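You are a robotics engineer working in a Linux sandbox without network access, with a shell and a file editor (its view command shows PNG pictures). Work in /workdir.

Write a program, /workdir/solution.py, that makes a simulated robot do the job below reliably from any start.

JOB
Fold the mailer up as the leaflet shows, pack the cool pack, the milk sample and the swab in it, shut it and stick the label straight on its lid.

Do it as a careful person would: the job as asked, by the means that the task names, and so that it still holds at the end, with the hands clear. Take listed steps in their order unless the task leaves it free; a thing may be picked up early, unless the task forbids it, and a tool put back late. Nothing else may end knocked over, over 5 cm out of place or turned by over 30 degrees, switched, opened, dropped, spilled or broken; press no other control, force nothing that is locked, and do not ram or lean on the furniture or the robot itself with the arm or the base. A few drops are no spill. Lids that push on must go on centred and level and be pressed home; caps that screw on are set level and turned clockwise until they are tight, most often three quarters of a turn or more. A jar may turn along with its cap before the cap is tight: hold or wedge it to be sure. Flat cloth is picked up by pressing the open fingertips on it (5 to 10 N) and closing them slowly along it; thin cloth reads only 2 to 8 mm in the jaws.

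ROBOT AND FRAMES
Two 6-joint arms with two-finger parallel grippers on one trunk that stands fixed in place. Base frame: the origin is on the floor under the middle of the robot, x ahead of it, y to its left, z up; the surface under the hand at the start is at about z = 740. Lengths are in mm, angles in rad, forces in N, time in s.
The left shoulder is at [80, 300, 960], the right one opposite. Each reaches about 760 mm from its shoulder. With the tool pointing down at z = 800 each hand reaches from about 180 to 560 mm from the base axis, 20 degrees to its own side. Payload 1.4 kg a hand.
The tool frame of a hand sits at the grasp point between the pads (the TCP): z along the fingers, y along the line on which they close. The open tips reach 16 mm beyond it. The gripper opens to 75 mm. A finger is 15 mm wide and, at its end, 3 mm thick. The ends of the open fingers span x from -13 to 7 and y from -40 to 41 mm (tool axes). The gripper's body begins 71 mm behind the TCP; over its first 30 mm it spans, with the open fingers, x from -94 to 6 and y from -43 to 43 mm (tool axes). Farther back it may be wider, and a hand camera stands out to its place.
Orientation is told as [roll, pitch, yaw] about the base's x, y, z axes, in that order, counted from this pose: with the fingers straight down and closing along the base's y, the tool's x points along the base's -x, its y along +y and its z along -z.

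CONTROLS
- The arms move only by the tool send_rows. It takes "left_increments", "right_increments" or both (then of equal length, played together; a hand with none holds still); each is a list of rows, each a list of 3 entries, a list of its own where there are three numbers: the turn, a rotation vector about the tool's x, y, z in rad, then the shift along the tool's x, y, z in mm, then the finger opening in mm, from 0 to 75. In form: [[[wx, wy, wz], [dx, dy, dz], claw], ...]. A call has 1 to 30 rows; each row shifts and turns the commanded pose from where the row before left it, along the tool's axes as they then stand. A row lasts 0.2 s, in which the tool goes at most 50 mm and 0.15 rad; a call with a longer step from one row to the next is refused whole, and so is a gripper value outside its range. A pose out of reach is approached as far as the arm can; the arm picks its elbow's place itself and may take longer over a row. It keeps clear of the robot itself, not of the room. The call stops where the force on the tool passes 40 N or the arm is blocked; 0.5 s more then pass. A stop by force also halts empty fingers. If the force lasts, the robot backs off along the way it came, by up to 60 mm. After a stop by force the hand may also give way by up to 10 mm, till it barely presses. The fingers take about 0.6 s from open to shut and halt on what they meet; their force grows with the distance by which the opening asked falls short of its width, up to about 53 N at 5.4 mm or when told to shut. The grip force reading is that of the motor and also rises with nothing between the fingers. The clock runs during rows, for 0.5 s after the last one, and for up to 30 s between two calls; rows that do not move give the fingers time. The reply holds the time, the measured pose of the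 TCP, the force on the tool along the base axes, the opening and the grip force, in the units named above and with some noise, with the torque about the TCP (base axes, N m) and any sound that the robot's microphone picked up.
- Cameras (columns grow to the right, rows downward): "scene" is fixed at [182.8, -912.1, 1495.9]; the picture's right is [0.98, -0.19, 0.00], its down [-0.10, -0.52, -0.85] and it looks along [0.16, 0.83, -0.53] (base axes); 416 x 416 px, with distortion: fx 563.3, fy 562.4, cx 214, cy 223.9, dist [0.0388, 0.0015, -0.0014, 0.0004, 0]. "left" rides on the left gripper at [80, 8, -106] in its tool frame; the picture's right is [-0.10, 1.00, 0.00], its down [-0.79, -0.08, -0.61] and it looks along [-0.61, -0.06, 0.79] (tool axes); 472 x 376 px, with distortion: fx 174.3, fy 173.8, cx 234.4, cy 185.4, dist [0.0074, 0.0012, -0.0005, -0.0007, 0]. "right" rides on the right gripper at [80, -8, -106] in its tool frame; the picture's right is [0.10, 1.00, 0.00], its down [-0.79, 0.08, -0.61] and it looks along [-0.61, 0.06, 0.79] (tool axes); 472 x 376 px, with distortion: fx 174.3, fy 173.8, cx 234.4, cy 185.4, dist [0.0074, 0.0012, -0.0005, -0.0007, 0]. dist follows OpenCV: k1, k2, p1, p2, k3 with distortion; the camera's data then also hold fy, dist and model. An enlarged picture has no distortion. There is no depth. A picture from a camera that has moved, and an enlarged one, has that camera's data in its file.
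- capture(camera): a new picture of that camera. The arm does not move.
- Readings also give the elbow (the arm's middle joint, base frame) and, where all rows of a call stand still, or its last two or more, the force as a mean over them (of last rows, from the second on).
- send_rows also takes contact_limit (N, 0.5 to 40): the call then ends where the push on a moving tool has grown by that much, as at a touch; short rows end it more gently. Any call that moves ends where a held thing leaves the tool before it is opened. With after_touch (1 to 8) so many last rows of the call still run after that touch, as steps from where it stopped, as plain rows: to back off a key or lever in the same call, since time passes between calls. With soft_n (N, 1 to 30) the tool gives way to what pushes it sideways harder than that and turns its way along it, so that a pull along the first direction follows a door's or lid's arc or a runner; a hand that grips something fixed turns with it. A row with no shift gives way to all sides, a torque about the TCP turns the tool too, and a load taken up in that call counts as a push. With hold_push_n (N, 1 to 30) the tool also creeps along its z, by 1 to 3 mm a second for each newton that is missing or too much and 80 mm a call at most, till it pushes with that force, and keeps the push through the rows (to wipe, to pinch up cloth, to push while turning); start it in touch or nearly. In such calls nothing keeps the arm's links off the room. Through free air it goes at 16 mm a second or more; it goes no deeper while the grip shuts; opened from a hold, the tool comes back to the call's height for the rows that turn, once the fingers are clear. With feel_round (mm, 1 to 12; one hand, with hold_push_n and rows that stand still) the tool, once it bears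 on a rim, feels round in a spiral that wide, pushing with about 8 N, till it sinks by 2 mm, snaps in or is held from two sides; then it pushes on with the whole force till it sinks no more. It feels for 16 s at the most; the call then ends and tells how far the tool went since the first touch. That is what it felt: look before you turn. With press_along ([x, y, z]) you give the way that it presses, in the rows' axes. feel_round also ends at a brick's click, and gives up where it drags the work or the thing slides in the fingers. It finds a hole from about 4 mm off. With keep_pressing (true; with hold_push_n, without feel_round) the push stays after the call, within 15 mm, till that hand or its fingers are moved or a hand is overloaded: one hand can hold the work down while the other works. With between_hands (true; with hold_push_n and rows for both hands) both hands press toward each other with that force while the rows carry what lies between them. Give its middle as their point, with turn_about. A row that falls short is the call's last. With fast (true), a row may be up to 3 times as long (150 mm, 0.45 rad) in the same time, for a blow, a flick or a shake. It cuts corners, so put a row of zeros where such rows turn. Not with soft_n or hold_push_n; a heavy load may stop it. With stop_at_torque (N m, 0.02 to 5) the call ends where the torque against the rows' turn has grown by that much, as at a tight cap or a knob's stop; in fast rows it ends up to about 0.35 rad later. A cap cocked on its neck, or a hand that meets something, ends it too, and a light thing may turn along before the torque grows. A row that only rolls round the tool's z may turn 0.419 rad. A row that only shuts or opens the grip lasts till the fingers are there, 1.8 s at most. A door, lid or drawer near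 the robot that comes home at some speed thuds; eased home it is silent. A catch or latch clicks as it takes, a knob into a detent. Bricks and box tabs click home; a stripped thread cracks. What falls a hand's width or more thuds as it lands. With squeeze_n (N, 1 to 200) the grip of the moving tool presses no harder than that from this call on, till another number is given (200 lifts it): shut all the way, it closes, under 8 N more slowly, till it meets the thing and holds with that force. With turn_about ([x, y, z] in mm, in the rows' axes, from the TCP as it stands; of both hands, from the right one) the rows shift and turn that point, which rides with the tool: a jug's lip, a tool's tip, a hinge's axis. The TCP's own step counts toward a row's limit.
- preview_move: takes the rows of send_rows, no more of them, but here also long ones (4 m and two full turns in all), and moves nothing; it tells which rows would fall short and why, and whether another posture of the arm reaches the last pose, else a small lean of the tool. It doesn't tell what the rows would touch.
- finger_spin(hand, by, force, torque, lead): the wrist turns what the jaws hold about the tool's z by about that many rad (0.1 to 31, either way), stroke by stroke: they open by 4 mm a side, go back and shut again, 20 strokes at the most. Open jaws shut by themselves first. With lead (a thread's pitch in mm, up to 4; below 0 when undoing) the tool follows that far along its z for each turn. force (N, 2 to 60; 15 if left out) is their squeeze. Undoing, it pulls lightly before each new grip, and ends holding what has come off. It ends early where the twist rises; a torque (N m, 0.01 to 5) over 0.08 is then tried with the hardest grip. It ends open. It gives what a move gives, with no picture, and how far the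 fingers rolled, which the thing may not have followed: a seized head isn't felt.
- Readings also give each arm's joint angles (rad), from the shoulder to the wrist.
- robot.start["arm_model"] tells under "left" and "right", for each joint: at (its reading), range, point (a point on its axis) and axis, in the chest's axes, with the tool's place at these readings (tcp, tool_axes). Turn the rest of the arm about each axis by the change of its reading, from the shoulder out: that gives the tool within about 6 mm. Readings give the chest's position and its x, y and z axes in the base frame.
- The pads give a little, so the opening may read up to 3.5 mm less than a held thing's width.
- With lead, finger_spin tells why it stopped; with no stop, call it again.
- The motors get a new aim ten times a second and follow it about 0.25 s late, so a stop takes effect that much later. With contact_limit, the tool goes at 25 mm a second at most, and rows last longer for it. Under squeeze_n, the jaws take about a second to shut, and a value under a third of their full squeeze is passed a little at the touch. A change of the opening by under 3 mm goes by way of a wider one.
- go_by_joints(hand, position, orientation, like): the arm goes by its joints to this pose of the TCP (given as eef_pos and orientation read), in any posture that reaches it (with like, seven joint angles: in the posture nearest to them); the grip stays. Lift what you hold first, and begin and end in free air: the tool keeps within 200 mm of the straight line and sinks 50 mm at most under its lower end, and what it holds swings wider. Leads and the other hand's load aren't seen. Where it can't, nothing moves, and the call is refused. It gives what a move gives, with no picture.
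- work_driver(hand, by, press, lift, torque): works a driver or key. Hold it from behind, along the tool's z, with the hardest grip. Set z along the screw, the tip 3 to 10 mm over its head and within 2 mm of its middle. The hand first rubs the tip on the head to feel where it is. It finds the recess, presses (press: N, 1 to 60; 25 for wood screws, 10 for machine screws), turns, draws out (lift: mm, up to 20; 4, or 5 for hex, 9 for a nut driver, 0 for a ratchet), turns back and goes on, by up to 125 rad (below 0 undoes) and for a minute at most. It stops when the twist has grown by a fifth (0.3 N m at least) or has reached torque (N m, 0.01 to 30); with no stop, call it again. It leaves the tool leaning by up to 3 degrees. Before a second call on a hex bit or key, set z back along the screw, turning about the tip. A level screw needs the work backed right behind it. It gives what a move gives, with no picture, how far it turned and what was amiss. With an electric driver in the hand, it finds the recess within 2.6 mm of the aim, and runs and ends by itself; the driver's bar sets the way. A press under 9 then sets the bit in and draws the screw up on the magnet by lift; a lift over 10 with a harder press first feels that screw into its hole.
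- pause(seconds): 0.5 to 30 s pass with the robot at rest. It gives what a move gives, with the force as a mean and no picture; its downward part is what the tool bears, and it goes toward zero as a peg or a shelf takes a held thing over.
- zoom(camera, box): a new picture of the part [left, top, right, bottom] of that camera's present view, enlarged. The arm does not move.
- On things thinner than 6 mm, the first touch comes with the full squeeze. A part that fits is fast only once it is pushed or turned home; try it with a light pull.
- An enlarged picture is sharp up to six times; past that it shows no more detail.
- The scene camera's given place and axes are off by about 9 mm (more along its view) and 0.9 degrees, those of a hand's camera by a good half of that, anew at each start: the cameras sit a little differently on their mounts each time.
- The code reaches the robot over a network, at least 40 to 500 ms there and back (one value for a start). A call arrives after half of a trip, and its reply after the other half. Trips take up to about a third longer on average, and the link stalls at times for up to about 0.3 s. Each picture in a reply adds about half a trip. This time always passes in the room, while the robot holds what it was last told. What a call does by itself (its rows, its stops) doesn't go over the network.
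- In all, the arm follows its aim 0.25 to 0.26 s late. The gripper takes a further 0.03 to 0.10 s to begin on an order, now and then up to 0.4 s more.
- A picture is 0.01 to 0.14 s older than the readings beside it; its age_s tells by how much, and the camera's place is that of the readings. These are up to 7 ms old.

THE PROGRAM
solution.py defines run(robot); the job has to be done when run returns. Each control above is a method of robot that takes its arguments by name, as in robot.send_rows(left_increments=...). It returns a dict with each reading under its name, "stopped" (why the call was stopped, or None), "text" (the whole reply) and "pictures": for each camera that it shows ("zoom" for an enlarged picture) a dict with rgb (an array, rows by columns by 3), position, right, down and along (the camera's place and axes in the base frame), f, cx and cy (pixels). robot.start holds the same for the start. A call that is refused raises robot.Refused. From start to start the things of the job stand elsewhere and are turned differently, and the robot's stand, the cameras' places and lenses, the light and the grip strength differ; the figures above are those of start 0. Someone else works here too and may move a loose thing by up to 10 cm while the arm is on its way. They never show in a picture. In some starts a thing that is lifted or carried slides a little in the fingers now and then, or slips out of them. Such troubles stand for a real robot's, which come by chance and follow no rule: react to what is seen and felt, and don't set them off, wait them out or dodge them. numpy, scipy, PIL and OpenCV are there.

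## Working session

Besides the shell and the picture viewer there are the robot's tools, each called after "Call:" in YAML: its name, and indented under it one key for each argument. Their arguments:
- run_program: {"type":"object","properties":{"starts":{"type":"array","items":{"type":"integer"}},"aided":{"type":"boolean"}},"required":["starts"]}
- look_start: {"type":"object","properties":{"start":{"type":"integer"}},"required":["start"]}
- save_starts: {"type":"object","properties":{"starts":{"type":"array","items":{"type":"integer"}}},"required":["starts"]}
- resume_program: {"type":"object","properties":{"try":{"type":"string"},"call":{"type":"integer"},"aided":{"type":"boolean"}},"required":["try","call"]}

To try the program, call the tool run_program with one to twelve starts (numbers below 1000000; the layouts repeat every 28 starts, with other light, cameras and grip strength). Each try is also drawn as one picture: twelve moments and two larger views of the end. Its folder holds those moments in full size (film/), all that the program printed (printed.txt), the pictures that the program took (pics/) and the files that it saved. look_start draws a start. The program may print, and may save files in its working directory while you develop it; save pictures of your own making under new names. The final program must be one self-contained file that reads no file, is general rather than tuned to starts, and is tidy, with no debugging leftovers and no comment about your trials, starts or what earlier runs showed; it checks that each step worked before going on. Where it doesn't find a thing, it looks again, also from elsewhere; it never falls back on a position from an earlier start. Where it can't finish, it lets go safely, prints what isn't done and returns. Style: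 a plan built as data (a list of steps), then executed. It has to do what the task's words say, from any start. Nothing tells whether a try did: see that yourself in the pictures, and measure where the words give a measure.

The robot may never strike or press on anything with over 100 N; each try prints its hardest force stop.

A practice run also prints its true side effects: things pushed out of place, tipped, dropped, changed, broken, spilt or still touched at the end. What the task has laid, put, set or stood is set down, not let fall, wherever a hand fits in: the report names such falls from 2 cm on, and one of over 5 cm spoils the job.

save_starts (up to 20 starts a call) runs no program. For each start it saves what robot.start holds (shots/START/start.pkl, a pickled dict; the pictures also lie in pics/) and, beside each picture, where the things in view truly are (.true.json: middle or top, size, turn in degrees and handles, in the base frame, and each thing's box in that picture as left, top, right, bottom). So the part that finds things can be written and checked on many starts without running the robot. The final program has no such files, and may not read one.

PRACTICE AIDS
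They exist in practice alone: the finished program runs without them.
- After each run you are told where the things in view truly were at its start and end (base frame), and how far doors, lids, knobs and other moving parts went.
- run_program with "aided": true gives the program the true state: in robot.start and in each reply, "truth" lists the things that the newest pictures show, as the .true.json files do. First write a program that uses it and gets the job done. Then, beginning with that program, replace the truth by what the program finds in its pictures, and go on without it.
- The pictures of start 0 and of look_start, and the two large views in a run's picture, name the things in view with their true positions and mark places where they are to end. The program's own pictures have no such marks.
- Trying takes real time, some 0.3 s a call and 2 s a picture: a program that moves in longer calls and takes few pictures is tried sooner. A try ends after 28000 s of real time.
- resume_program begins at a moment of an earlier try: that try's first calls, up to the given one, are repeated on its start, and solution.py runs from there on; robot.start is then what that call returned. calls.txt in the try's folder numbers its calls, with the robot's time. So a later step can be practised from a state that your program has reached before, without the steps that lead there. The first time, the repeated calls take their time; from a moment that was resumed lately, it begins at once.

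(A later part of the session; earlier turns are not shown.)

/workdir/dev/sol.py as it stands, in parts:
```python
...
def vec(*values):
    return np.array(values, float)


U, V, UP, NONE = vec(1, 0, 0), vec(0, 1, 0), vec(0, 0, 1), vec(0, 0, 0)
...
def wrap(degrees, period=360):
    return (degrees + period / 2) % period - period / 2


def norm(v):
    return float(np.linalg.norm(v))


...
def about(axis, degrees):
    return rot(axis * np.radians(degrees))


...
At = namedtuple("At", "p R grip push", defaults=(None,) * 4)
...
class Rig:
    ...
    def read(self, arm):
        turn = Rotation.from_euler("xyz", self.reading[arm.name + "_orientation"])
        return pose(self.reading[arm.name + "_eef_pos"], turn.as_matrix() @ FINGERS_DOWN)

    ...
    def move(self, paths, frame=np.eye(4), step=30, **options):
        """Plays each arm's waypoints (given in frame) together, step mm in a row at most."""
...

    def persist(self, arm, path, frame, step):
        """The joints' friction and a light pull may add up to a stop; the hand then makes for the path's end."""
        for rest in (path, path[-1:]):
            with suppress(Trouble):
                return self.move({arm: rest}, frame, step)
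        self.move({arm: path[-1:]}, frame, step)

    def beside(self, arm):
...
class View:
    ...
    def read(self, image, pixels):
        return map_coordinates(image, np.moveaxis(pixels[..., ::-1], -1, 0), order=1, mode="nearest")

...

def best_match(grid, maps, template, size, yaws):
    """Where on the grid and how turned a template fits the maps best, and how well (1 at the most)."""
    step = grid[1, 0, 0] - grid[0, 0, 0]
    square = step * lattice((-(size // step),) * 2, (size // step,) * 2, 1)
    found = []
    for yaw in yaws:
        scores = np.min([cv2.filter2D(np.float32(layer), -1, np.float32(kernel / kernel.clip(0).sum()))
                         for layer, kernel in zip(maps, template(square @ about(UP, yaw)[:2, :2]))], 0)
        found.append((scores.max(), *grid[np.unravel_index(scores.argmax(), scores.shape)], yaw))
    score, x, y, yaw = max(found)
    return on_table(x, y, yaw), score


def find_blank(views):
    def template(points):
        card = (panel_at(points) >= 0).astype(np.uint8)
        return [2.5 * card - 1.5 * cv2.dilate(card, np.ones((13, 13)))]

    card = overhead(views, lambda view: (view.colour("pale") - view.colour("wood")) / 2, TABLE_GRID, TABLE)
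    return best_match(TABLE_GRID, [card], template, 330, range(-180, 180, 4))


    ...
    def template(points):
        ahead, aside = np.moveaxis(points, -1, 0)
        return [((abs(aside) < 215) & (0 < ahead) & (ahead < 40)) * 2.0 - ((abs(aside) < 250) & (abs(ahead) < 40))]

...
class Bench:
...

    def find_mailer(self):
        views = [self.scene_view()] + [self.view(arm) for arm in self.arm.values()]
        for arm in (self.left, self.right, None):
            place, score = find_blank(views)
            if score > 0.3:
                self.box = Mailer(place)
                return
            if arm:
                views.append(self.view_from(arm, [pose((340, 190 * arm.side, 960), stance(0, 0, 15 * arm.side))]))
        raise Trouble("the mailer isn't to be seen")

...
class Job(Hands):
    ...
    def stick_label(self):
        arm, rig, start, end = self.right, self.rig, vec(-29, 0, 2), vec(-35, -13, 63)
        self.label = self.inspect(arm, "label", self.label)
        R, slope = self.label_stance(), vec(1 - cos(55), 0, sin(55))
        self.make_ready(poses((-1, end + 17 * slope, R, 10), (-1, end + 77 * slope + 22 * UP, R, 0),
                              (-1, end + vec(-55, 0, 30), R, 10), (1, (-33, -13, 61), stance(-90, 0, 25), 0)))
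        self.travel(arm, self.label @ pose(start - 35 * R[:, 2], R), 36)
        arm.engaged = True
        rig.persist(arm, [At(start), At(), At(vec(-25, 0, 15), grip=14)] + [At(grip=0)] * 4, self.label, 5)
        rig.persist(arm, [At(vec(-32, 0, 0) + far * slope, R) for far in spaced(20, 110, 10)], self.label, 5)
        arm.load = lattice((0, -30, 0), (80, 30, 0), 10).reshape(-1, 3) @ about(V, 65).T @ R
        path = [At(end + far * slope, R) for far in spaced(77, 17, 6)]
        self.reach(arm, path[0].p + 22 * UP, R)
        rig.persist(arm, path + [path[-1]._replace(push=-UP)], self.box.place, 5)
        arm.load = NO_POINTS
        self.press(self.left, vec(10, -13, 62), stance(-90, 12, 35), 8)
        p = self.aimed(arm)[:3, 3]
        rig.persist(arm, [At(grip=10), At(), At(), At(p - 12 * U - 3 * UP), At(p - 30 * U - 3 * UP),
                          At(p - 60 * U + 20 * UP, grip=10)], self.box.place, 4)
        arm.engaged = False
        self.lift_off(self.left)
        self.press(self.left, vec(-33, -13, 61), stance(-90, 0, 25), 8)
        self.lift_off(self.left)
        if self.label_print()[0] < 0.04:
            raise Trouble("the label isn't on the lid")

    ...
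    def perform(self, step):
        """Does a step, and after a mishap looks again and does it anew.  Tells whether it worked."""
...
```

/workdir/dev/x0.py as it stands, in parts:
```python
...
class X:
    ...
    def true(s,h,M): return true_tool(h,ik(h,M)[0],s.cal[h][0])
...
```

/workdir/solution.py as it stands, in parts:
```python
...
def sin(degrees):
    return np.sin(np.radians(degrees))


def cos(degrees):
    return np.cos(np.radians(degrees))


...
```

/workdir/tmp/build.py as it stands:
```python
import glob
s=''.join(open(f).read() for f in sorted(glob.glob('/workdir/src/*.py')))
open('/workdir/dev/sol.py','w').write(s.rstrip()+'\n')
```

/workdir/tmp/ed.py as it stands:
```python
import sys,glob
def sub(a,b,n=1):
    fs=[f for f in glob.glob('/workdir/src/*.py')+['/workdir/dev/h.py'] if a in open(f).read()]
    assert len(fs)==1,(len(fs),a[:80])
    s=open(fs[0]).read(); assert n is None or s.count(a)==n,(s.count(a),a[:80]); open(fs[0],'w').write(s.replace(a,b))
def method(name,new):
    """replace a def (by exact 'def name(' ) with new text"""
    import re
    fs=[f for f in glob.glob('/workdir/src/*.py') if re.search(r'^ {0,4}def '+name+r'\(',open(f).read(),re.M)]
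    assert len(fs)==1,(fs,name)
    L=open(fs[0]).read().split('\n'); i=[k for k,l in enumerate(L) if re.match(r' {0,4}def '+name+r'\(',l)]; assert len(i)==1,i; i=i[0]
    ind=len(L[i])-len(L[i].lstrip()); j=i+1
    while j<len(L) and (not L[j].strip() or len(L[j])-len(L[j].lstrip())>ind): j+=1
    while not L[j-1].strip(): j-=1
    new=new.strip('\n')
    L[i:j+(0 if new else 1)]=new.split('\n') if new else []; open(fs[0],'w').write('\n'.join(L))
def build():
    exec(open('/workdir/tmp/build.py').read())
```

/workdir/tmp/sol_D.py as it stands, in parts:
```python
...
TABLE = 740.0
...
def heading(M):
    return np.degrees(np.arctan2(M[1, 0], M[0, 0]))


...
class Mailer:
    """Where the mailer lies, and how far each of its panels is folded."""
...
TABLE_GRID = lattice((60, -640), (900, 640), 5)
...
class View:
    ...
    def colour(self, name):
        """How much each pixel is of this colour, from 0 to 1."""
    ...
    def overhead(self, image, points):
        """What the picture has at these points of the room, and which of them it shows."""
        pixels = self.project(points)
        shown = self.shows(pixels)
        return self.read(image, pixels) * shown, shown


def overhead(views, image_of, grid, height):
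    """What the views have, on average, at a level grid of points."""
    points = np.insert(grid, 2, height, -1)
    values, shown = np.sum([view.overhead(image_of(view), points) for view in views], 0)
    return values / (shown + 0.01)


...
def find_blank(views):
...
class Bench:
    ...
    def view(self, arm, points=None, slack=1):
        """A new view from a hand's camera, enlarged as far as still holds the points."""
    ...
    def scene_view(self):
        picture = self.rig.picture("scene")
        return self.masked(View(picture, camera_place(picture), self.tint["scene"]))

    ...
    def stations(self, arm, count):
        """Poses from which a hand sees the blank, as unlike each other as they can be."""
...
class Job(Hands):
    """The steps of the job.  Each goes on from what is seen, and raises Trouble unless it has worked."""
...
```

View /workdir/tmp/m.png

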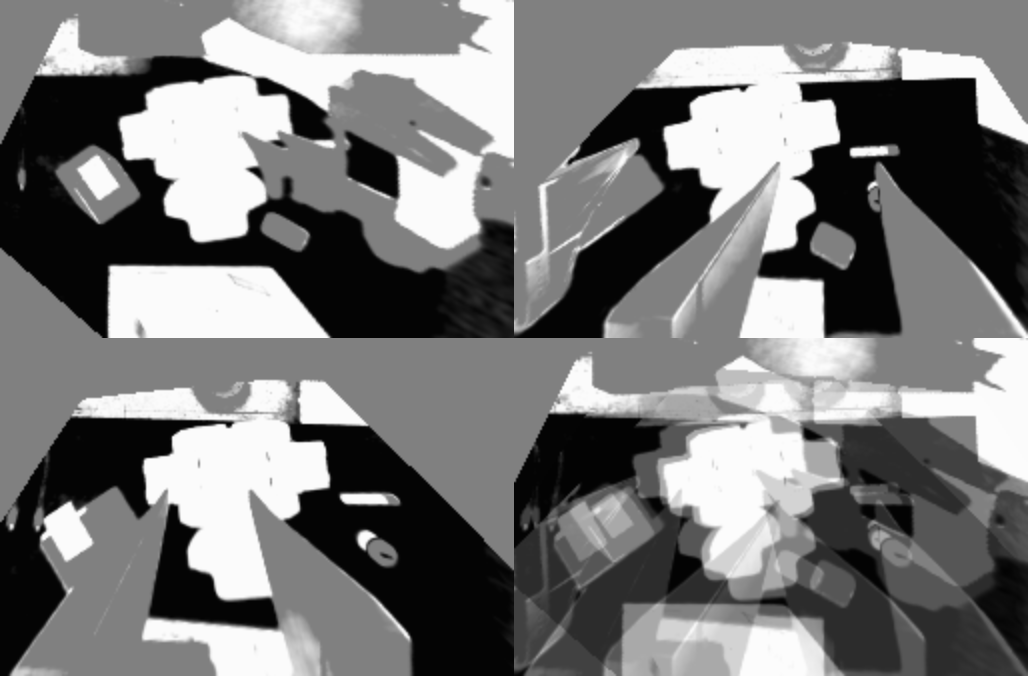

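```bash
cd /workdir; ls runs/107_start180 | head; for f in $(grep -l "stick_label" runs/10[0-7]*/*.txt 2>/dev/null | head -14); do echo $f; grep "stick_label" $f | head -4 | cut -c1-230; done
```

```text
brief.txt
calls.txt
film
film.png
log.txt
look0457.pkl
look0471.pkl
look0490.pkl
look0498.pkl
look0520.pkl
runs/102_start168/log.txt
686 stick_label r[106 -229 91]e[0 -1 1] | 
687 stick_label r[145 -228 166]e[0 -1 1] | 
690 stick_label r[-25 -14 76]e[2 -1 -0] | 
694 stick_label r[-89 -13 94]e[-1 -0 -3]g10.0 | M(-2,-0,0) 
runs/102_start169/log.txt
746 stick_label r[117 -378 89]e[-1 1 -1]g0.5 | 
747 stick_label r[157 -380 163]e[-1 0 -2]g0.5 | 
750 stick_label r[-27 -11 76]e[1 2 -1]g0.5 | 
754 stick_label r[-88 -10 92]e[-0 3 -5]g10.2 | 
runs/102_start170/log.txt
934 stick_label r[-356 -379 93]e[-2 -1 3] | 
935 stick_label r[-316 -380 165]e[-2 -1 0] | 
938 stick_label r[-27 -14 77]e[0 -1 0] | 
942 stick_label r[-90 -14 94]e[-3 -1 -2]g10.1 | M(-3,-1,-1) 
runs/102_start172/log.txt
845 stick_label r[124 -280 95]e[-5 -0 5] | 
846 stick_label r[158 -304 169]e[-4 -1 4] | 
849 stick_label r[-28 -13 82]e[-1 -0 5] | 
853 stick_label r[-90 -13 98]e[-2 0 1]g10.2 | M(-3,-1,-0) 
runs/102_start175/log.txt
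602 stick_label r[-166 -367 90]e[-1 -0 0]g0.4 | 
603 stick_label r[-125 -372 164]e[0 -1 -1]g0.4 | 
606 stick_label r[-28 -13 78]e[-0 0 1]g0.4 | M(-4,-1,-0) 
610 stick_label r[-89 -14 95]e[-2 -1 -2]g10.4 | M(-6,-1,-1) 
runs/102_start178/log.txt
598 stick_label r[190 -386 94]e[-0 -1 4] | 
599 stick_label r[226 -373 166]e[-2 -2 1] | 
602 stick_label r[-30 -14 79]e[-2 -1 2] | M(-3,0,-0) 
606 stick_label r[-92 -15 96]e[-5 -2 -1]g10.2 | M(-3,-0,-1) 
runs/102_start181/log.txt
718 stick_label r[-156 -369 93]e[0 3 3] | 
719 stick_label r[-116 -378 167]e[1 3 2] | 
722 stick_label r[-29 -11 77]e[-2 2 -0] | M(-4,-1,-1) 
726 stick_label r[-91 -12 94]e[-3 1 -3]g10.2 | M(-4,-0,-1) 
runs/102_start188/log.txt
650 stick_label r[49 -453 92]e[-3 0 2] | 
651 stick_label r[87 -466 168]e[-3 -0 3] | 
654 stick_label r[-30 -13 81]e[-2 0 4] | 
658 stick_label r[-93 -13 97]e[-5 0 -0]g10.1 | 
runs/102_start192/log.txt
714 stick_label r[133 -440 89]e[-1 -0 -1] | 
715 stick_label r[175 -442 166]e[1 -0 1] | 
718 stick_label r[-30 -13 77]e[-2 -0 0] | 
722 stick_label r[-89 -14 95]e[-2 -1 -2]g10.5 | 
runs/102_start194/log.txt
694 stick_label r[117 -412 92]e[-0 1 2] | 
695 stick_label r[153 -430 165]e[-0 0 -0] | 
698 stick_label r[-27 -12 74]e[0 1 -2] | M(-4,1,-0) 
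702 stick_label r[-87 -11 92]e[0 2 -5]g10.2 | M(-5,1,0) 
runs/102_start195/log.txt
753 stick_label r[-24 -407 93]e[-0 0 3] | 
754 stick_label r[14 -396 166]e[-0 -0 1] | 
757 stick_label r[-26 -15 77]e[2 -2 0] | M(-3,-1,-1) 
761 stick_label r[-89 -14 95]e[-1 -1 -2]g10.1 | M(-4,-1,-1) 
```

```bash
cd /workdir; cat > dev/pin.py <<'E'
import numpy as np
from scipy.spatial.transform import Rotation as Ro
def run(robot):
    s=robot.start
    R=Ro.from_euler('xyz',s['right_orientation']).as_matrix()@np.diag([-1,1,-1]); sg=np.sign(R[2,1])
    a,b=np.sin(np.radians(40)),np.cos(np.radians(40))
    def row(dx,dz,g): return [[0,0,0],[0,float(sg*(dx*b+dz*a)),float(dx*a-dz*b)],g]
    def show(n,r):
        print(n,r['time'],r['right_eef_pos'],'F',r['right_ft_force'],'w',r['right_gripper_width'],r['right_grasp_force'],r['stopped'],r['text'][:0] if not r['stopped'] else r['text'][:300].replace('\n',' '),[t.get('middle') for t in r.get('truth') or [] if t['name']=='label'])
        return r
    show('start',s); print(s['right_joint angles'],R[:,2].round(2))
    r=show('pinch',robot.send_rows(right_increments=[[[0,0,0],[0,0,5],36]]*7+[row(0,0,36)]+[row(4/3,13/3,g) for g in (28.7,21.3,14)]+[row(0,0,0)]*4))
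    if r['stopped']: r=show('again',robot.send_rows(right_increments=[row(0,0,0)]))
    r=show('peel',robot.send_rows(right_increments=[row(1.5,1.4,0)]+[row(2.13,4.1,0)]*18))
    show('pic',{**r,'truth':robot.capture(camera='right').get('truth')})
    r=show('joints',robot.go_by_joints(hand='right',position=r['right_eef_pos'],orientation=r['right_orientation'],like=r['right_joint angles']))
    show('pic',{**r,'truth':robot.capture(camera='right').get('truth')})
    r=show('row',robot.send_rows(right_increments=[row(0,0,0)]))
    r=show('up',robot.send_rows(right_increments=[row(0,10,0)]*3))
    show('pic',{**r,'truth':robot.capture(camera='right').get('truth')})
E
cp dev/pin.py solution.py
```

```text
(no output)
```

Call:
save_starts:
  starts: [283,308,309,310,311,312,313,314,315,316,317,318,319,320,321,322,323,324,325,326]

```text
shots/283: start.pkl, pics/000_scene.true.json, pics/000_right.true.json, pics/000_left.true.json
shots/308: start.pkl, pics/000_scene.true.json, pics/000_right.true.json, pics/000_left.true.json
shots/309: start.pkl, pics/000_scene.true.json, pics/000_right.true.json, pics/000_left.true.json
shots/310: start.pkl, pics/000_scene.true.json, pics/000_right.true.json, pics/000_left.true.json
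shots/311: start.pkl, pics/000_scene.true.json, pics/000_right.true.json, pics/000_left.true.json
shots/312: start.pkl, pics/000_scene.true.json, pics/000_right.true.json, pics/000_left.true.json
shots/313: start.pkl, pics/000_scene.true.json, pics/000_right.true.json, pics/000_left.true.json
shots/314: start.pkl, pics/000_scene.true.json, pics/000_right.true.json, pics/000_left.true.json
shots/315: start.pkl, pics/000_scene.true.json, pics/000_right.true.json, pics/000_left.true.json
shots/316: start.pkl, pics/000_scene.true.json, pics/000_right.true.json, pics/000_left.true.json
shots/317: start.pkl, pics/000_scene.true.json, pics/000_right.true.json, pics/000_left.true.json
shots/318: start.pkl, pics/000_scene.true.json, pics/000_right.true.json, pics/000_left.true.json
shots/319: start.pkl, pics/000_scene.true.json, pics/000_right.true.json, pics/000_left.true.json
shots/320: start.pkl, pics/000_scene.true.json, pics/000_right.true.json, pics/000_left.true.json
shots/321: start.pkl, pics/000_scene.true.json, pics/000_right.true.json, pics/000_left.true.json
shots/322: start.pkl, pics/000_scene.true.json, pics/000_right.true.json, pics/000_left.true.json
shots/323: start.pkl, pics/000_scene.true.json, pics/000_right.true.json, pics/000_left.true.json
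shots/324: start.pkl, pics/000_scene.true.json, pics/000_right.true.json, pics/000_left.true.json
shots/325: start.pkl, pics/000_scene.true.json, pics/000_right.true.json, pics/000_left.true.json
shots/326: start.pkl, pics/000_scene.true.json, pics/000_right.true.json, pics/000_left.true.json
```

```bash
cd /workdir/tmp; cat > f283.py <<'E'
import sys,json,pickle; sys.path.insert(0,'/workdir/tmp')
from sol_D import *
class R:
    class Refused(Exception): pass
    def __init__(s,n): s.start=pickle.load(open(f'/workdir/shots/{n}/start.pkl','rb'))
    def capture(s,camera): return s.start
def one(n):
    j=Job(R(n))
    views=[j.scene_view()]+[j.view(a) for a in j.arm.values()]
    pl,sc=find_blank(views)
    t=[x for x in json.load(open(__import__('glob').glob(f'/workdir/shots/{n}/pics/*scene*.true.json')[0])) if isinstance(x,dict) and x.get('name')=='mailer']
    j.box=Mailer(pl); out=[]
    for a in j.arm.values():
        st=list(j.stations(a,17)); out.append(len(st))
    if n==283:
        c=overhead(views, lambda view: (view.colour("pale") - view.colour("wood")) / 2, TABLE_GRID, TABLE)
        cv2.imwrite('m.png',cv2.resize(np.uint8(np.clip(c*250+128,0,255)),None,fx=2,fy=2))
    return n,pl[:2,3],round(heading(pl)),round(float(sc),2),out,t and t[0].get('middle')
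from multiprocessing import Pool
with Pool(6) as P:
    for r in P.map(one,[283]+list(range(308,327))): print(r)
E
timeout 120 python f283.py
```

```text
(283, array([875.,   5.]), -48, 0.49, [0, 0], [])
(308, array([295.,  40.]), -8, 0.59, [17, 17], [])
(309, array([325., -85.]), -8, 0.68, [17, 17], [])
(310, array([300., -45.]), -48, 0.57, [17, 17], [])
(311, array([375., -45.]), 8, 0.58, [17, 17], [])
(312, array([265.,  20.]), 8, 0.53, [17, 17], [])
(313, array([275., -70.]), -16, 0.63, [17, 17], [])
(314, array([ 370., -115.]), -4, 0.52, [17, 17], [])
(315, array([855., 265.]), -32, 0.52, [0, 0], [])
(316, array([425., -45.]), 16, 0.61, [17, 17], [])
(317, array([485.,  35.]), -32, 0.67, [17, 17], [])
(318, array([320., -20.]), -16, 0.64, [17, 17], [])
(319, array([345., -75.]), -24, 0.65, [17, 17], [])
(320, array([355.,  15.]), 20, 0.6, [17, 17], [])
(321, array([340., -35.]), -36, 0.71, [17, 17], [])
(322, array([445.,  55.]), 36, 0.71, [17, 17], [])
(323, array([335., -75.]), 0, 0.54, [17, 17], [])
(324, array([430.,  75.]), -32, 0.61, [17, 17], [])
(325, array([ 315., -175.]), -12, 0.62, [17, 17], [])
(326, array([515.,  95.]), -160, 0.55, [17, 17], [])
```

```bash
cd /workdir/tmp; cat > e.py <<'E'
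from ed import *
sub('''def best_match(grid, maps, template, size, yaws):
    """Where on the grid and how turned a template fits the maps best, and how well (1 at the most)."""''',
'''def best_match(grid, maps, template, size, yaws, allowed=True):
    """Where on the grid and how turned a template fits the maps best, and how well (1 at the most)."""''')
sub('''template(square @ about(UP, yaw)[:2, :2]))], 0)
''','''template(square @ about(UP, yaw)[:2, :2]))], 0) * allowed
''')
sub('''def find_blank(views):
''','''def find_blank(views):
    """The flat blank's place, within the arms' reach; the leaflet beyond it is as pale."""
''')
sub('''    return best_match(TABLE_GRID, [card], template, 330, range(-180, 180, 4))''',
'''    within_reach = (abs(TABLE_GRID - (400, 0)) < (230, 330)).all(-1)
    return best_match(TABLE_GRID, [card], template, 330, range(-180, 180, 4), within_reach)''')
build()
E
python e.py; cp ../dev/sol.py sol_E.py; awk 'length>120' sol_E.py
cat > f283.py <<'E'
import sys,json,pickle,glob,os; sys.path.insert(0,'/workdir/tmp')
from sol_E import *
class R:
    class Refused(Exception): pass
    def __init__(s,n): s.start=pickle.load(open(f'/workdir/shots/{n}/start.pkl','rb'))
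    def capture(s,camera): return s.start
def things(x):
    if isinstance(x,dict):
        if x.get('name')=='mailer': yield x
        for v in x.values(): yield from things(v)
    elif isinstance(x,list):
        for v in x: yield from things(v)
def one(n):
    j=Job(R(n))
    views=[j.scene_view()]+[j.view(a) for a in j.arm.values()]
    pl,sc=find_blank(views)
    t=[x for f in glob.glob(f'/workdir/shots/{n}/pics/*.true.json') for x in things(json.load(open(f)))]
    t=t[0] if t else {}
    turn=[v for k,v in t.items() if 'turn' in k]
    return n,pl[:2,3],round(heading(pl)),round(float(sc),2),'err',(pl[:2,3]-t['middle'][:2]).round() if t else None, round(wrap(heading(pl)-90-turn[0])) if turn else None
from multiprocessing import Pool
with Pool(3) as P:
    for r in P.imap(one,sorted(int(d) for d in os.listdir('/workdir/shots'))): print(r,flush=True)
E
(timeout 800 python f283.py > r1.txt 2>&1 &)
```

```text
(no output)
```

Call:
resume_program:
  try: "110_start304"
  call: 744
  aided: true

```text
start 304: the program ran to its end; ended at 1261 s after 8 calls; force stops 0; side effects: ms label is still touched; picture: runs/112_start304/film.png
truly, at the start (base frame, mm): mailer middle [286.0, -107.0, 741.0], turned -106.0 degrees; cool pack middle [310.0, 281.0, 750.0], turned 20.0 degrees; mailer inside top [290.0, -108.0, 743.0], turned -106.0 degrees; milk sample middle [266.0, 157.0, 757.0], turned 73.0 degrees; swab middle [477.0, 161.0, 748.0], turned 125.0 degrees; label middle [436.0, -439.0, 815.0], turned -102.0 degrees; mailer right back ear middle [340.0, -241.0, 741.0], turned to 0.0 degrees (shut 90.0, open 0.0); mailer left inner wall middle [339.0, 74.0, 741.0], turned to 0.0 degrees (shut 90.0, open 0.0); mailer right outer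 wall middle [253.0, -224.0, 741.0], turned to -0.0 degrees (shut 90.0, open 0.0); mailer left wall top middle [330.0, 42.0, 741.0], turned to 0.0 degrees (shut 90.0, open 0.0); mailer back wall middle [373.0, -132.0, 741.0], turned to -0.0 degrees (shut 90.0, open 0.0); mailer right wall top middle [243.0, -256.0, 741.0], turned to 0.0 degrees (shut 90.0, open 0.0); mailer right lid wing middle [429.0, -255.0, 741.0], turned to 0.0 degrees (shut 90.0, open 0.0); mailer left outer wall middle [320.0, 10.0, 741.0], turned to -0.0 degrees (shut 90.0, open 0.0); mailer left front ear middle [233.0, 27.0, 741.0], turned to -0.0 degrees (shut 90.0, open 0.0); mailer right inner wall middle [234.0, -288.0, 741.0], turned to 0.0 degrees (shut 90.0, open 0.0)
truly, at the end (base frame, mm): mailer middle [354.0, 11.0, 741.0], turned -97.0 degrees; cool pack middle [357.0, -17.0, 753.0], turned -8.0 degrees; mailer inside top [358.0, 11.0, 743.0], turned -97.0 degrees; milk sample middle [356.0, 49.0, 760.0], turned -53.0 degrees; swab middle [351.0, -6.0, 771.0], turned 132.0 degrees; label middle [472.0, -448.0, 902.0], turned -101.0 degrees; mailer left wall top middle [364.0, 98.0, 803.0], turned to 90.4 degrees (shut 90.0, open 0.0); mailer left outer wall middle [364.0, 102.0, 772.0], turned to 89.5 degrees (shut 90.0, open 0.0); mailer left inner wall middle [363.0, 95.0, 772.0], turned to 89.0 degrees (shut 90.0, open 0.0); mailer left lid wing middle [369.0, 88.0, 777.0], turned to 95.0 degrees (shut 90.0, open 0.0); label feeder middle [473.0, -447.0, 777.0], turned -102.0 degrees; mailer left back ear middle [399.0, 94.0, 773.0], turned to 89.5 degrees (shut 90.0, open 0.0); mailer left front ear middle [329.0, 102.0, 773.0], turned to 89.5 degrees (shut 90.0, open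 0.0); mailer lid middle [361.0, 11.0, 800.0], turned to 97.4 degrees (shut 90.0, open 0.0); mailer tuck flap middle [301.0, 17.0, 771.0], turned to 81.4 degrees (shut 90.0, open 0.0); mailer back wall middle [415.0, 4.0, 772.0], turned to 84.9 degrees (shut 90.0, open 0.0)
truly, parts that move: mailer right back ear turns from 90 (shut) to 0 (open) degrees: 0 at the start, 0 to 149.7 on the way, 89.5 at the end; mailer left inner wall turns from 90 (shut) to 0 (open) degrees: 0 at the start, 0 to 99.3 on the way, 89 at the end; mailer right outer wall turns from 90 (shut) to 0 (open) degrees: -0 at the start, -0 to 90.4 on the way, 89.5 at the end; mailer left wall top turns from 90 (shut) to 0 (open) degrees: 0 at the start, 0 to 95.2 on the way, 90.4 at the end; mailer back wall turns from 90 (shut) to 0 (open) degrees: -0 at the start, -0 to 90.4 on the way, 84.9 at the end; mailer right wall top turns from 90 (shut) to 0 (open) degrees: 0 at the start, 0 to 98.4 on the way, 93.2 at the end; mailer right lid wing turns from 90 (shut) to 0 (open) degrees: 0 at the start, 0 to 158.4 on the way, 93.3 at the end; mailer left outer wall turns from 90 (shut) to 0 (open) degrees: -0 at the start, -11.4 to 90.7 on the way, 89.5 at the end
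start 1248.2 [374.0, -426.6, 850.8] F [2.8, -1.0, -1.8] w 35.8 0.0 None  [None]
[-0.265, -0.023, 0.0, 2.646, -0.14, 1.548, -1.602] [ 0.6  -0.14 -0.79]
pinch 1252.5 [403.2, -434.1, 838.7] F [-1.2, -0.2, 2.8] w 0.1 59.9 None  [None]
peel 1257.0 [441.8, -442.0, 910.1] F [-0.1, -0.9, -1.4] w 0.0 59.2 None  [None]
pic 1257.0 [441.8, -442.0, 910.1] F [-0.1, -0.9, -1.4] w 0.0 59.2 None  [None]
joints 1258.2 [441.8, -442.1, 909.9] F [-1.2, 0.3, -0.1] w 0.0 59.2 None  [None]
pic 1258.2 [441.8, -442.1, 909.9] F [-1.2, 0.3, -0.1] w 0.0 59.2 None  [None]
row 1259.3 [441.8, -442.1, 910.0] F [-0.7, 0.0, -0.1] w 0.0 59.7 None  [None]
up 1260.7 [442.5, -442.3, 938.9] F [-2.6, 1.2, -2.7] w 0.0 59.1 None  [None]
pic 1260.7 [442.5, -442.3, 938.9] F [-2.6, 1.2, -2.7] w 0.0 59.1 None  [None]
```

```bash
cd /workdir; cp tmp/sol_E.py solution.py; cat tmp/r1.txt | sed 's/array//g'
```

```text
multiprocessing.pool.RemoteTraceback: 
"""
Traceback (most recent call last):
  File "/workdir/tmp/f283.py", line 20, in one
    return n,pl[:2,3],round(heading(pl)),round(float(sc),2),'err',(pl[:2,3]-t['middle'][:2]).round() if t else None, round(wrap(heading(pl)-90-turn[0])) if turn else None
                                                                            ~^^^^^^^^^^
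KeyError: 'middle'
"""

The above exception was the direct cause of the following exception:

Traceback (most recent call last):
  File "/workdir/tmp/f283.py", line 23, in <module>
    for r in P.imap(one,sorted(int(d) for d in os.listdir('/workdir/shots'))): print(r,flush=True)
             ~~~~~~^^^^^^^^^^^^^^^^^^^^^^^^^^^^^^^^^^^^^^^^^^^^^^^^^^^^^^^^^^
KeyError: 'middle'
```

```bash
cd /workdir/tmp; cat > e.py <<'E'
from ed import *
sub('''    def persist(self, arm, path, frame, step):
        """The joints' friction and a light pull may add up to a stop; the hand then makes for the path's end."""
        for rest in (path, path[-1:]):
            with suppress(Trouble):
                return self.move({arm: rest}, frame, step)
        self.move({arm: path[-1:]}, frame, step)
''','''    def persist(self, arm, path, frame, step, tail=1):
        """Follows a path without letting go at a stop; so many of its last waypoints are then tried again."""
        for rest in (path, path[-tail:]):
            with suppress(Trouble):
                return self.move({arm: rest}, frame, step)
        self.move({arm: path[-tail:]}, frame, step)
''')
sub('''        rig.persist(arm, [At(start), At(), At(vec(-25, 0, 15), grip=14)] + [At(grip=0)] * 4, self.label, 5)
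''','''        pinch = [At(vec(-25, 0, 15), R, 14), At(grip=0), At(), At(), At()]
        rig.persist(arm, [At(start), At()] + pinch, self.label, 5, len(pinch))
''')
build()
E
python e.py; cp ../dev/sol.py sol_F.py; cp sol_F.py ../solution.py; awk 'length>120' sol_F.py; diff sol_D.py sol_F.py | grep '^>' 
sed -i 's/sol_E/sol_F/; s/^    t=\[x for f.*/    return n,pl[:2,3],round(heading(pl)),round(float(sc),2)/; s/sorted(int(d).*shots.))/[283,315,326,325,317,312]/; s/Pool(3)/Pool(6)/' f283.py; timeout 40 python f283.py
```

```text
>     def persist(self, arm, path, frame, step, tail=1):
>         """Follows a path without letting go at a stop; so many of its last waypoints are then tried again."""
>         for rest in (path, path[-tail:]):
>         self.move({arm: path[-tail:]}, frame, step)
> def best_match(grid, maps, template, size, yaws, allowed=True):
>                          for layer, kernel in zip(maps, template(square @ about(UP, yaw)[:2, :2]))], 0) * allowed
>     """The flat blank's place, within the arms' reach; the leaflet beyond it is as pale."""
>     within_reach = (abs(TABLE_GRID - (400, 0)) < (230, 330)).all(-1)
>     return best_match(TABLE_GRID, [card], template, 330, range(-180, 180, 4), within_reach)
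>         pinch = [At(vec(-25, 0, 15), R, 14), At(grip=0), At(), At(), At()]
>         rig.persist(arm, [At(start), At()] + pinch, self.label, 5, len(pinch))
(283, array([ 375., -130.]), 8, 0.45)
(315, array([420., -85.]), 8, 0.52)
(326, array([515.,  95.]), -160, 0.55)
(325, array([ 315., -175.]), -12, 0.62)
(317, array([485.,  35.]), -32, 0.67)
(312, array([265.,  20.]), 8, 0.53)
```

```bash
cd /workdir/tmp; cat > g.py <<'E'
import sys,json,pickle,glob,os; sys.path.insert(0,'/workdir/tmp')
from sol_F import *
class R:
    class Refused(Exception): pass
    def __init__(s,n): s.start=pickle.load(open(f'/workdir/shots/{n}/start.pkl','rb'))
    def capture(s,camera): return s.start
def things(x):
    if isinstance(x,dict):
        if x.get('name')=='mailer': yield x
        for v in x.values(): yield from things(v)
    elif isinstance(x,list):
        for v in x: yield from things(v)
def one(n):
    try:
        j=Job(R(n))
        views=[j.scene_view()]+[j.view(a) for a in j.arm.values()]
        t=[x for f in glob.glob(f'/workdir/shots/{n}/pics/*.true.json') for x in things(json.load(open(f)))][0]
        m=[v for k,v in t.items() if 'middle' in k or 'top' in k][0]
        return (n,)+tuple(x for vs in (views,views[1:]) for pl,sc in [find_blank(vs)] for x in (round(norm(pl[:2,3]-m[:2])),round(heading(pl)),round(float(sc),2)))
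    except Exception as e: return n,repr(e)
from multiprocessing import Pool
with Pool(8) as P:
    r=P.map(one,sorted(int(d) for d in os.listdir('/workdir/shots')))
print(len(r)); print(' '.join(str(x) for x in r))
E
timeout 70 python g.py
```

```text
88
(0, 851, -8, 0.49, 836, -4, 0.53) (1, 911, -8, 0.69, 915, -8, 0.7) (2, 914, -48, 0.63, 911, -52, 0.61) (3, 876, 8, 0.65, 873, 8, 0.57) (4, 858, 4, 0.59, 854, 4, 0.56) (5, 948, -16, 0.57, 948, -16, 0.56) (6, 940, -4, 0.66, 940, -4, 0.62) (7, 871, 8, 0.66, 856, 16, 0.5) (8, 854, 16, 0.66, 856, 16, 0.53) (9, 784, -32, 0.77, 784, -32, 0.5) (10, 869, -16, 0.68, 867, -16, 0.61) (11, 886, -20, 0.66, 886, -20, 0.6) (12, 818, 16, 0.53, 818, 16, 0.67) (13, 879, -40, 0.68, 884, -36, 0.69) (14, 746, 36, 0.7, 760, 36, 0.42) (15, 942, 0, 0.6, 951, 4, 0.48) (16, 750, -32, 0.68, 750, -32, 0.47) (17, 987, -8, 0.65, 998, -8, 0.56) (18, 699, -168, 0.67, 713, -168, 0.6) (19, 917, -12, 0.62, 933, -16, 0.5) (20, 931, 0, 0.64, 951, 0, 0.58) (21, 935, 0, 0.63, 940, 0, 0.59) (22, 895, 4, 0.6, 868, 4, 0.48) (23, 743, -28, 0.72, 754, -32, 0.54) (24, 960, -16, 0.72, 974, -16, 0.66) (25, 743, -24, 0.67, 720, -24, 0.62) (26, 790, -64, 0.75, 783, -64, 0.67) (27, 885, -24, 0.59, 889, -24, 0.59) (28, 839, -8, 0.56, 832, -4, 0.49) (29, 931, -4, 0.66, 933, -8, 0.64) (30, 906, -48, 0.59, 918, -52, 0.58) (31, 868, 8, 0.6, 885, 8, 0.5) (32, 873, 8, 0.58, 868, 4, 0.53) (33, 920, -16, 0.63, 904, -12, 0.54) (34, 938, -4, 0.62, 945, -4, 0.59) (35, 848, 12, 0.61, 898, 112, 0.5) (36, 842, 16, 0.6, 856, 16, 0.44) (37, 791, -32, 0.7, 792, -32, 0.47) (38, 882, -16, 0.63, 876, -16, 0.66) (39, 886, -20, 0.65, 879, -20, 0.6) (40, 821, 16, 0.67, 828, 16, 0.58) (41, 884, -36, 0.66, 871, -36, 0.63) (42, 748, 36, 0.69, 755, 40, 0.44) (43, 922, 0, 0.64, 942, 4, 0.55) (44,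 736, -32, 0.62, 756, -32, 0.54) (45, 964, -8, 0.56, 978, -12, 0.59) (46, 722, -168, 0.77, 718, -168, 0.6) (47, 911, -12, 0.66, 931, -16, 0.64) (48, 946, 0, 0.65, 937, 0, 0.54) (49, 911, 0, 0.61, 958, -4, 0.6) (50, 877, 4, 0.63, 895, 4, 0.5) (51, 754, -32, 0.67, 752, -32, 0.54) (52, 936, -16, 0.58, 982, -16, 0.64) (53, 727, -28, 0.62, 725, -24, 0.52) (54, 781, -64, 0.66, 783, -64, 0.55) (55, 896, -20, 0.63, 896, -20, 0.67) (58, 920, -52, 0.55, 916, -52, 0.64) (60, 861, 4, 0.54, 861, 4, 0.54) (61, 941, -16, 0.58, 915, -12, 0.54) (69, 877, -36, 0.47, 888, -36, 0.61) (70, 768, 36, 0.67, 762, 36, 0.42) (74, 684, -160, 0.6, 716, -168, 0.54) (77, 935, 0, 0.63, 940, 0, 0.57) (81, 739, -24, 0.69, 738, -24, 0.61) (82, 799, -64, 0.75, 792, -64, 0.64) (83, 872, -20, 0.54, 828, -124, 0.56) (102, 705, -168, 0.69, 718, -168, 0.56) (130, 697, -164, 0.6, 727, -168, 0.61) (283, 946, 8, 0.45, 867, 8, 0.54) (308, 832, -8, 0.59, 836, -8, 0.51) (309, 926, -8, 0.68, 922, -8, 0.69) (310, 903, -48, 0.57, 916, -48, 0.6) (311, 868, 8, 0.58, 881, 8, 0.54) (312, 865, 8, 0.53, 858, 4, 0.51) (313, 937, -16, 0.63, 945, -16, 0.56) (314, 934, -4, 0.52, 942, -4, 0.52) (315, 888, 8, 0.52, 847, 16, 0.57) (316, 849, 16, 0.61, 851, 16, 0.47) (317, 753, -32, 0.67, 784, -32, 0.5) (318, 871, -16, 0.64, 873, -12, 0.59) (319, 908, -24, 0.65, 890, -20, 0.6) (320, 824, 20, 0.6, 837, 16, 0.58) (321, 875, -36, 0.71, 891, -36, 0.64) (322, 749, 36, 0.71, 755, 36, 0.45) (323, 913, 0, 0.54, 949, 8, 0.53) (324, 736, -32, 0.61, 754, -32, 0.43) (325, 1012, -12, 0.62, 994, -8, 0.64) (326, 686, -160, 0.55, 725, -168, 0.49)
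```

```bash
cd /workdir/tmp; cat > e.py <<'E'
from ed import *
sub('''    def find_mailer(self):
        views = [self.scene_view()] + [self.view(arm) for arm in self.arm.values()]
''','''    def find_mailer(self):
        """Finds the blank roughly; if that has to be done again, it goes by the hands' cameras alone."""
        views = ([] if self.box else [self.scene_view()]) + [self.view(arm) for arm in self.arm.values()]
''')
build()
E
python e.py; cp ../dev/sol.py sol_G.py; awk 'length>120' sol_G.py
cat > t.py <<'E'
import sys,pickle; sys.path.insert(0,'/workdir/tmp')
from sol_G import *
class R:
    class Refused(Exception): pass
    def __init__(s): s.start=pickle.load(open('/workdir/shots/308/start.pkl','rb')); s.n=0
    def send_rows(s,**k):
        s.n+=1; print(s.n,[r[2] for r in k['right_increments']])
        return {**s.start,'stopped':'stopped in row 2' if s.n==1 else None,'text':''}
j=Job(R()); a=j.right; p,Rr=a.aim[:3,3],a.aim[:3,:3]
pinch=[At(p+10*UP,Rr,14),At(grip=0),At(),At(),At()]
j.rig.persist(a,[At(p),At()]+pinch,np.eye(4),5,len(pinch))
E
timeout 20 python t.py
cat > ../solution.py <<'E'
S = {'__name__': 'sol'}
exec(open('/workdir/tmp/sol_G.py').read(), S)
def run(robot):
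    job = S['Job'](robot)
    print(job.perform(S['PLAN'][0]), job.box.place[:3, 3].round(), round(S['heading'](job.box.place)))
E
```

```text
1 [75.0, 75.0, 44.5, 14.0, 0.0, 0.0, 0.0, 0.0]
2 [7.0, 14.0, 0.0, 0.0, 0.0, 0.0]
```

Call:
run_program:
  starts: [283,315]

```text
start 283: the program ran to its end; ended at 149 s after 121 calls; force stops 0; side effects: none; picture: runs/113_start283/film.png
truly, at the start (base frame, mm): mailer middle [379.0, -66.0, 741.0], turned -82.0 degrees; cool pack middle [646.0, 135.0, 750.0], turned 62.0 degrees; mailer inside top [383.0, -65.0, 743.0], turned -82.0 degrees; milk sample middle [523.0, 244.0, 757.0], turned 78.0 degrees; swab middle [424.0, 240.0, 748.0], turned 92.0 degrees; label middle [467.0, -400.0, 815.0], turned -55.0 degrees; mailer right front ear middle [306.0, -190.0, 741.0], turned to -0.0 degrees (shut 90.0, open 0.0); mailer front wall middle [291.0, -77.0, 741.0], turned to 0.0 degrees (shut 90.0, open 0.0); mailer right outer wall middle [395.0, -186.0, 741.0], turned to -0.0 degrees (shut 90.0, open 0.0); mailer right wall top middle [399.0, -220.0, 741.0], turned to 0.0 degrees (shut 90.0, open 0.0); mailer right inner wall middle [404.0, -253.0, 741.0], turned to 0.0 degrees (shut 90.0, open 0.0); mailer left front ear middle [277.0, 35.0, 741.0], turned to -0.0 degrees (shut 90.0, open 0.0); mailer right back ear middle [481.0, -167.0, 741.0], turned to 0.0 degrees (shut 90.0, open 0.0); mailer back wall middle [468.0, -54.0, 741.0], turned to -0.0 degrees (shut 90.0, open 0.0); mailer left inner wall middle [354.0, 121.0, 741.0], turned to 0.0 degrees (shut 90.0, open 0.0); mailer left outer wall middle [363.0, 55.0, 741.0], turned to -0.0 degrees (shut 90.0, open 0.0)
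truly, at the end (base frame, mm): mailer middle [379.0, -66.0, 741.0], turned -82.0 degrees; cool pack middle [646.0, 135.0, 750.0], turned 62.0 degrees; mailer inside top [383.0, -65.0, 743.0], turned -82.0 degrees; milk sample middle [523.0, 244.0, 757.0], turned 78.0 degrees; swab middle [424.0, 240.0, 748.0], turned 92.0 degrees; label middle [467.0, -400.0, 815.0], turned -55.0 degrees; mailer right front ear middle [306.0, -190.0, 741.0], turned to -0.0 degrees (shut 90.0, open 0.0); mailer right outer wall middle [395.0, -186.0, 741.0], turned to -0.0 degrees (shut 90.0, open 0.0); mailer front wall middle [291.0, -77.0, 741.0], turned to 0.0 degrees (shut 90.0, open 0.0); mailer right wall top middle [399.0, -220.0, 741.0], turned to 0.0 degrees (shut 90.0, open 0.0); mailer right inner wall middle [404.0, -253.0, 741.0], turned to 0.0 degrees (shut 90.0, open 0.0); mailer right back ear middle [481.0, -167.0, 741.0], turned to 0.0 degrees (shut 90.0, open 0.0); mailer back wall middle [468.0, -54.0, 741.0], turned to -0.0 degrees (shut 90.0, open 0.0); mailer left front ear middle [277.0, 35.0, 741.0], turned to -0.0 degrees (shut 90.0, open 0.0); mailer left outer wall middle [363.0, 55.0, 741.0], turned to -0.0 degrees (shut 90.0, open 0.0); mailer left back ear middle [452.0, 59.0, 741.0], turned to 0.0 degrees (shut 90.0, open 0.0)
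truly, parts that move: mailer right front ear turns from 90 (shut) to 0 (open) degrees: -0 at the start, -0 to -0 on the way, -0 at the end; mailer front wall turns from 90 (shut) to 0 (open) degrees: 0 at the start, 0 to 0 on the way, 0 at the end; mailer right outer wall turns from 90 (shut) to 0 (open) degrees: -0 at the start, -0 to -0 on the way, -0 at the end; mailer right wall top turns from 90 (shut) to 0 (open) degrees: 0 at the start, 0 to 0 on the way, 0 at the end; mailer right inner wall turns from 90 (shut) to 0 (open) degrees: 0 at the start, 0 to 0 on the way, 0 at the end; mailer left front ear turns from 90 (shut) to 0 (open) degrees: -0 at the start, -0 to -0 on the way, -0 at the end; mailer right back ear turns from 90 (shut) to 0 (open) degrees: 0 at the start, 0 to 0 on the way, 0 at the end; mailer back wall turns from 90 (shut) to 0 (open) degrees: -0 at the start, -0 to -0 on the way, -0 at the end
True [372. -71. 740.] 7

start 315: the program ran to its end; ended at 133 s after 121 calls; force stops 0; side effects: none; picture: runs/113_start315/film.png
truly, at the start (base frame, mm): mailer middle [392.0, -43.0, 741.0], turned -83.0 degrees; cool pack middle [525.0, 230.0, 750.0], turned 53.0 degrees; mailer inside top [396.0, -42.0, 743.0], turned -83.0 degrees; milk sample middle [261.0, 276.0, 757.0], turned -55.0 degrees; swab middle [453.0, 373.0, 748.0], turned -63.0 degrees; label middle [358.0, -398.0, 815.0], turned -78.0 degrees; mailer front wall middle [303.0, -53.0, 741.0], turned to 0.0 degrees (shut 90.0, open 0.0); mailer left inner wall middle [369.0, 145.0, 741.0], turned to 0.0 degrees (shut 90.0, open 0.0); mailer right front ear middle [318.0, -166.0, 741.0], turned to -0.0 degrees (shut 90.0, open 0.0); mailer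 left wall top middle [373.0, 112.0, 741.0], turned to 0.0 degrees (shut 90.0, open 0.0); mailer left front ear middle [291.0, 60.0, 741.0], turned to -0.0 degrees (shut 90.0, open 0.0); mailer left outer wall middle [377.0, 78.0, 741.0], turned to -0.0 degrees (shut 90.0, open 0.0); mailer right outer wall middle [406.0, -163.0, 741.0], turned to -0.0 degrees (shut 90.0, open 0.0); mailer right wall top middle [411.0, -197.0, 741.0], turned to 0.0 degrees (shut 90.0, open 0.0); mailer left back ear middle [466.0, 81.0, 741.0], turned to 0.0 degrees (shut 90.0, open 0.0); mailer right inner wall middle [415.0, -230.0, 741.0], turned to 0.0 degrees (shut 90.0, open 0.0)
truly, at the end (base frame, mm): mailer middle [392.0, -43.0, 741.0], turned -83.0 degrees; cool pack middle [525.0, 230.0, 750.0], turned 53.0 degrees; mailer inside top [396.0, -42.0, 743.0], turned -83.0 degrees; swab middle [453.0, 373.0, 748.0], turned -63.0 degrees; label middle [358.0, -398.0, 815.0], turned -78.0 degrees; mailer right outer wall middle [406.0, -163.0, 741.0], turned to -0.0 degrees (shut 90.0, open 0.0); mailer front wall middle [303.0, -53.0, 741.0], turned to 0.0 degrees (shut 90.0, open 0.0); mailer back wall middle [481.0, -32.0, 741.0], turned to -0.0 degrees (shut 90.0, open 0.0); mailer right front ear middle [318.0, -166.0, 741.0], turned to -0.0 degrees (shut 90.0, open 0.0); mailer right back ear middle [493.0, -145.0, 741.0], turned to 0.0 degrees (shut 90.0, open 0.0); mailer right wall top middle [411.0, -197.0, 741.0], turned to 0.0 degrees (shut 90.0, open 0.0); mailer right inner wall middle [415.0, -230.0, 741.0], turned to 0.0 degrees (shut 90.0, open 0.0); mailer left outer wall middle [377.0, 78.0, 741.0], turned to -0.0 degrees (shut 90.0, open 0.0); mailer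 left front ear middle [291.0, 60.0, 741.0], turned to -0.0 degrees (shut 90.0, open 0.0); mailer left back ear middle [466.0, 81.0, 741.0], turned to 0.0 degrees (shut 90.0, open 0.0); mailer lid middle [568.0, -21.0, 741.0], turned to -0.0 degrees (shut 90.0, open 0.0)
truly, parts that move: mailer front wall turns from 90 (shut) to 0 (open) degrees: 0 at the start, 0 to 0 on the way, 0 at the end; mailer left inner wall turns from 90 (shut) to 0 (open) degrees: 0 at the start, 0 to 0 on the way, 0 at the end; mailer right front ear turns from 90 (shut) to 0 (open) degrees: -0 at the start, -0 to -0 on the way, -0 at the end; mailer left wall top turns from 90 (shut) to 0 (open) degrees: 0 at the start, 0 to 0 on the way, 0 at the end; mailer left front ear turns from 90 (shut) to 0 (open) degrees: -0 at the start, -0 to -0 on the way, -0 at the end; mailer left outer wall turns from 90 (shut) to 0 (open) degrees: -0 at the start, -0 to -0 on the way, -0 at the end; mailer right outer wall turns from 90 (shut) to 0 (open) degrees: -0 at the start, -0 to -0 on the way, -0 at the end; mailer right wall top turns from 90 (shut) to 0 (open) degrees: 0 at the start, 0 to 0 on the way, 0 at the end
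True [391. -41. 740.] 8
```

```bash
cd /workdir; cp tmp/sol_G.py solution.py; python -c "import solution; print(len(solution.PLAN), 'steps')"; grep -n "open(\|/workdir\|pickle" solution.py; diff tmp/sol_D.py solution.py | grep -c '^>'
```

```text
24 steps
13
```

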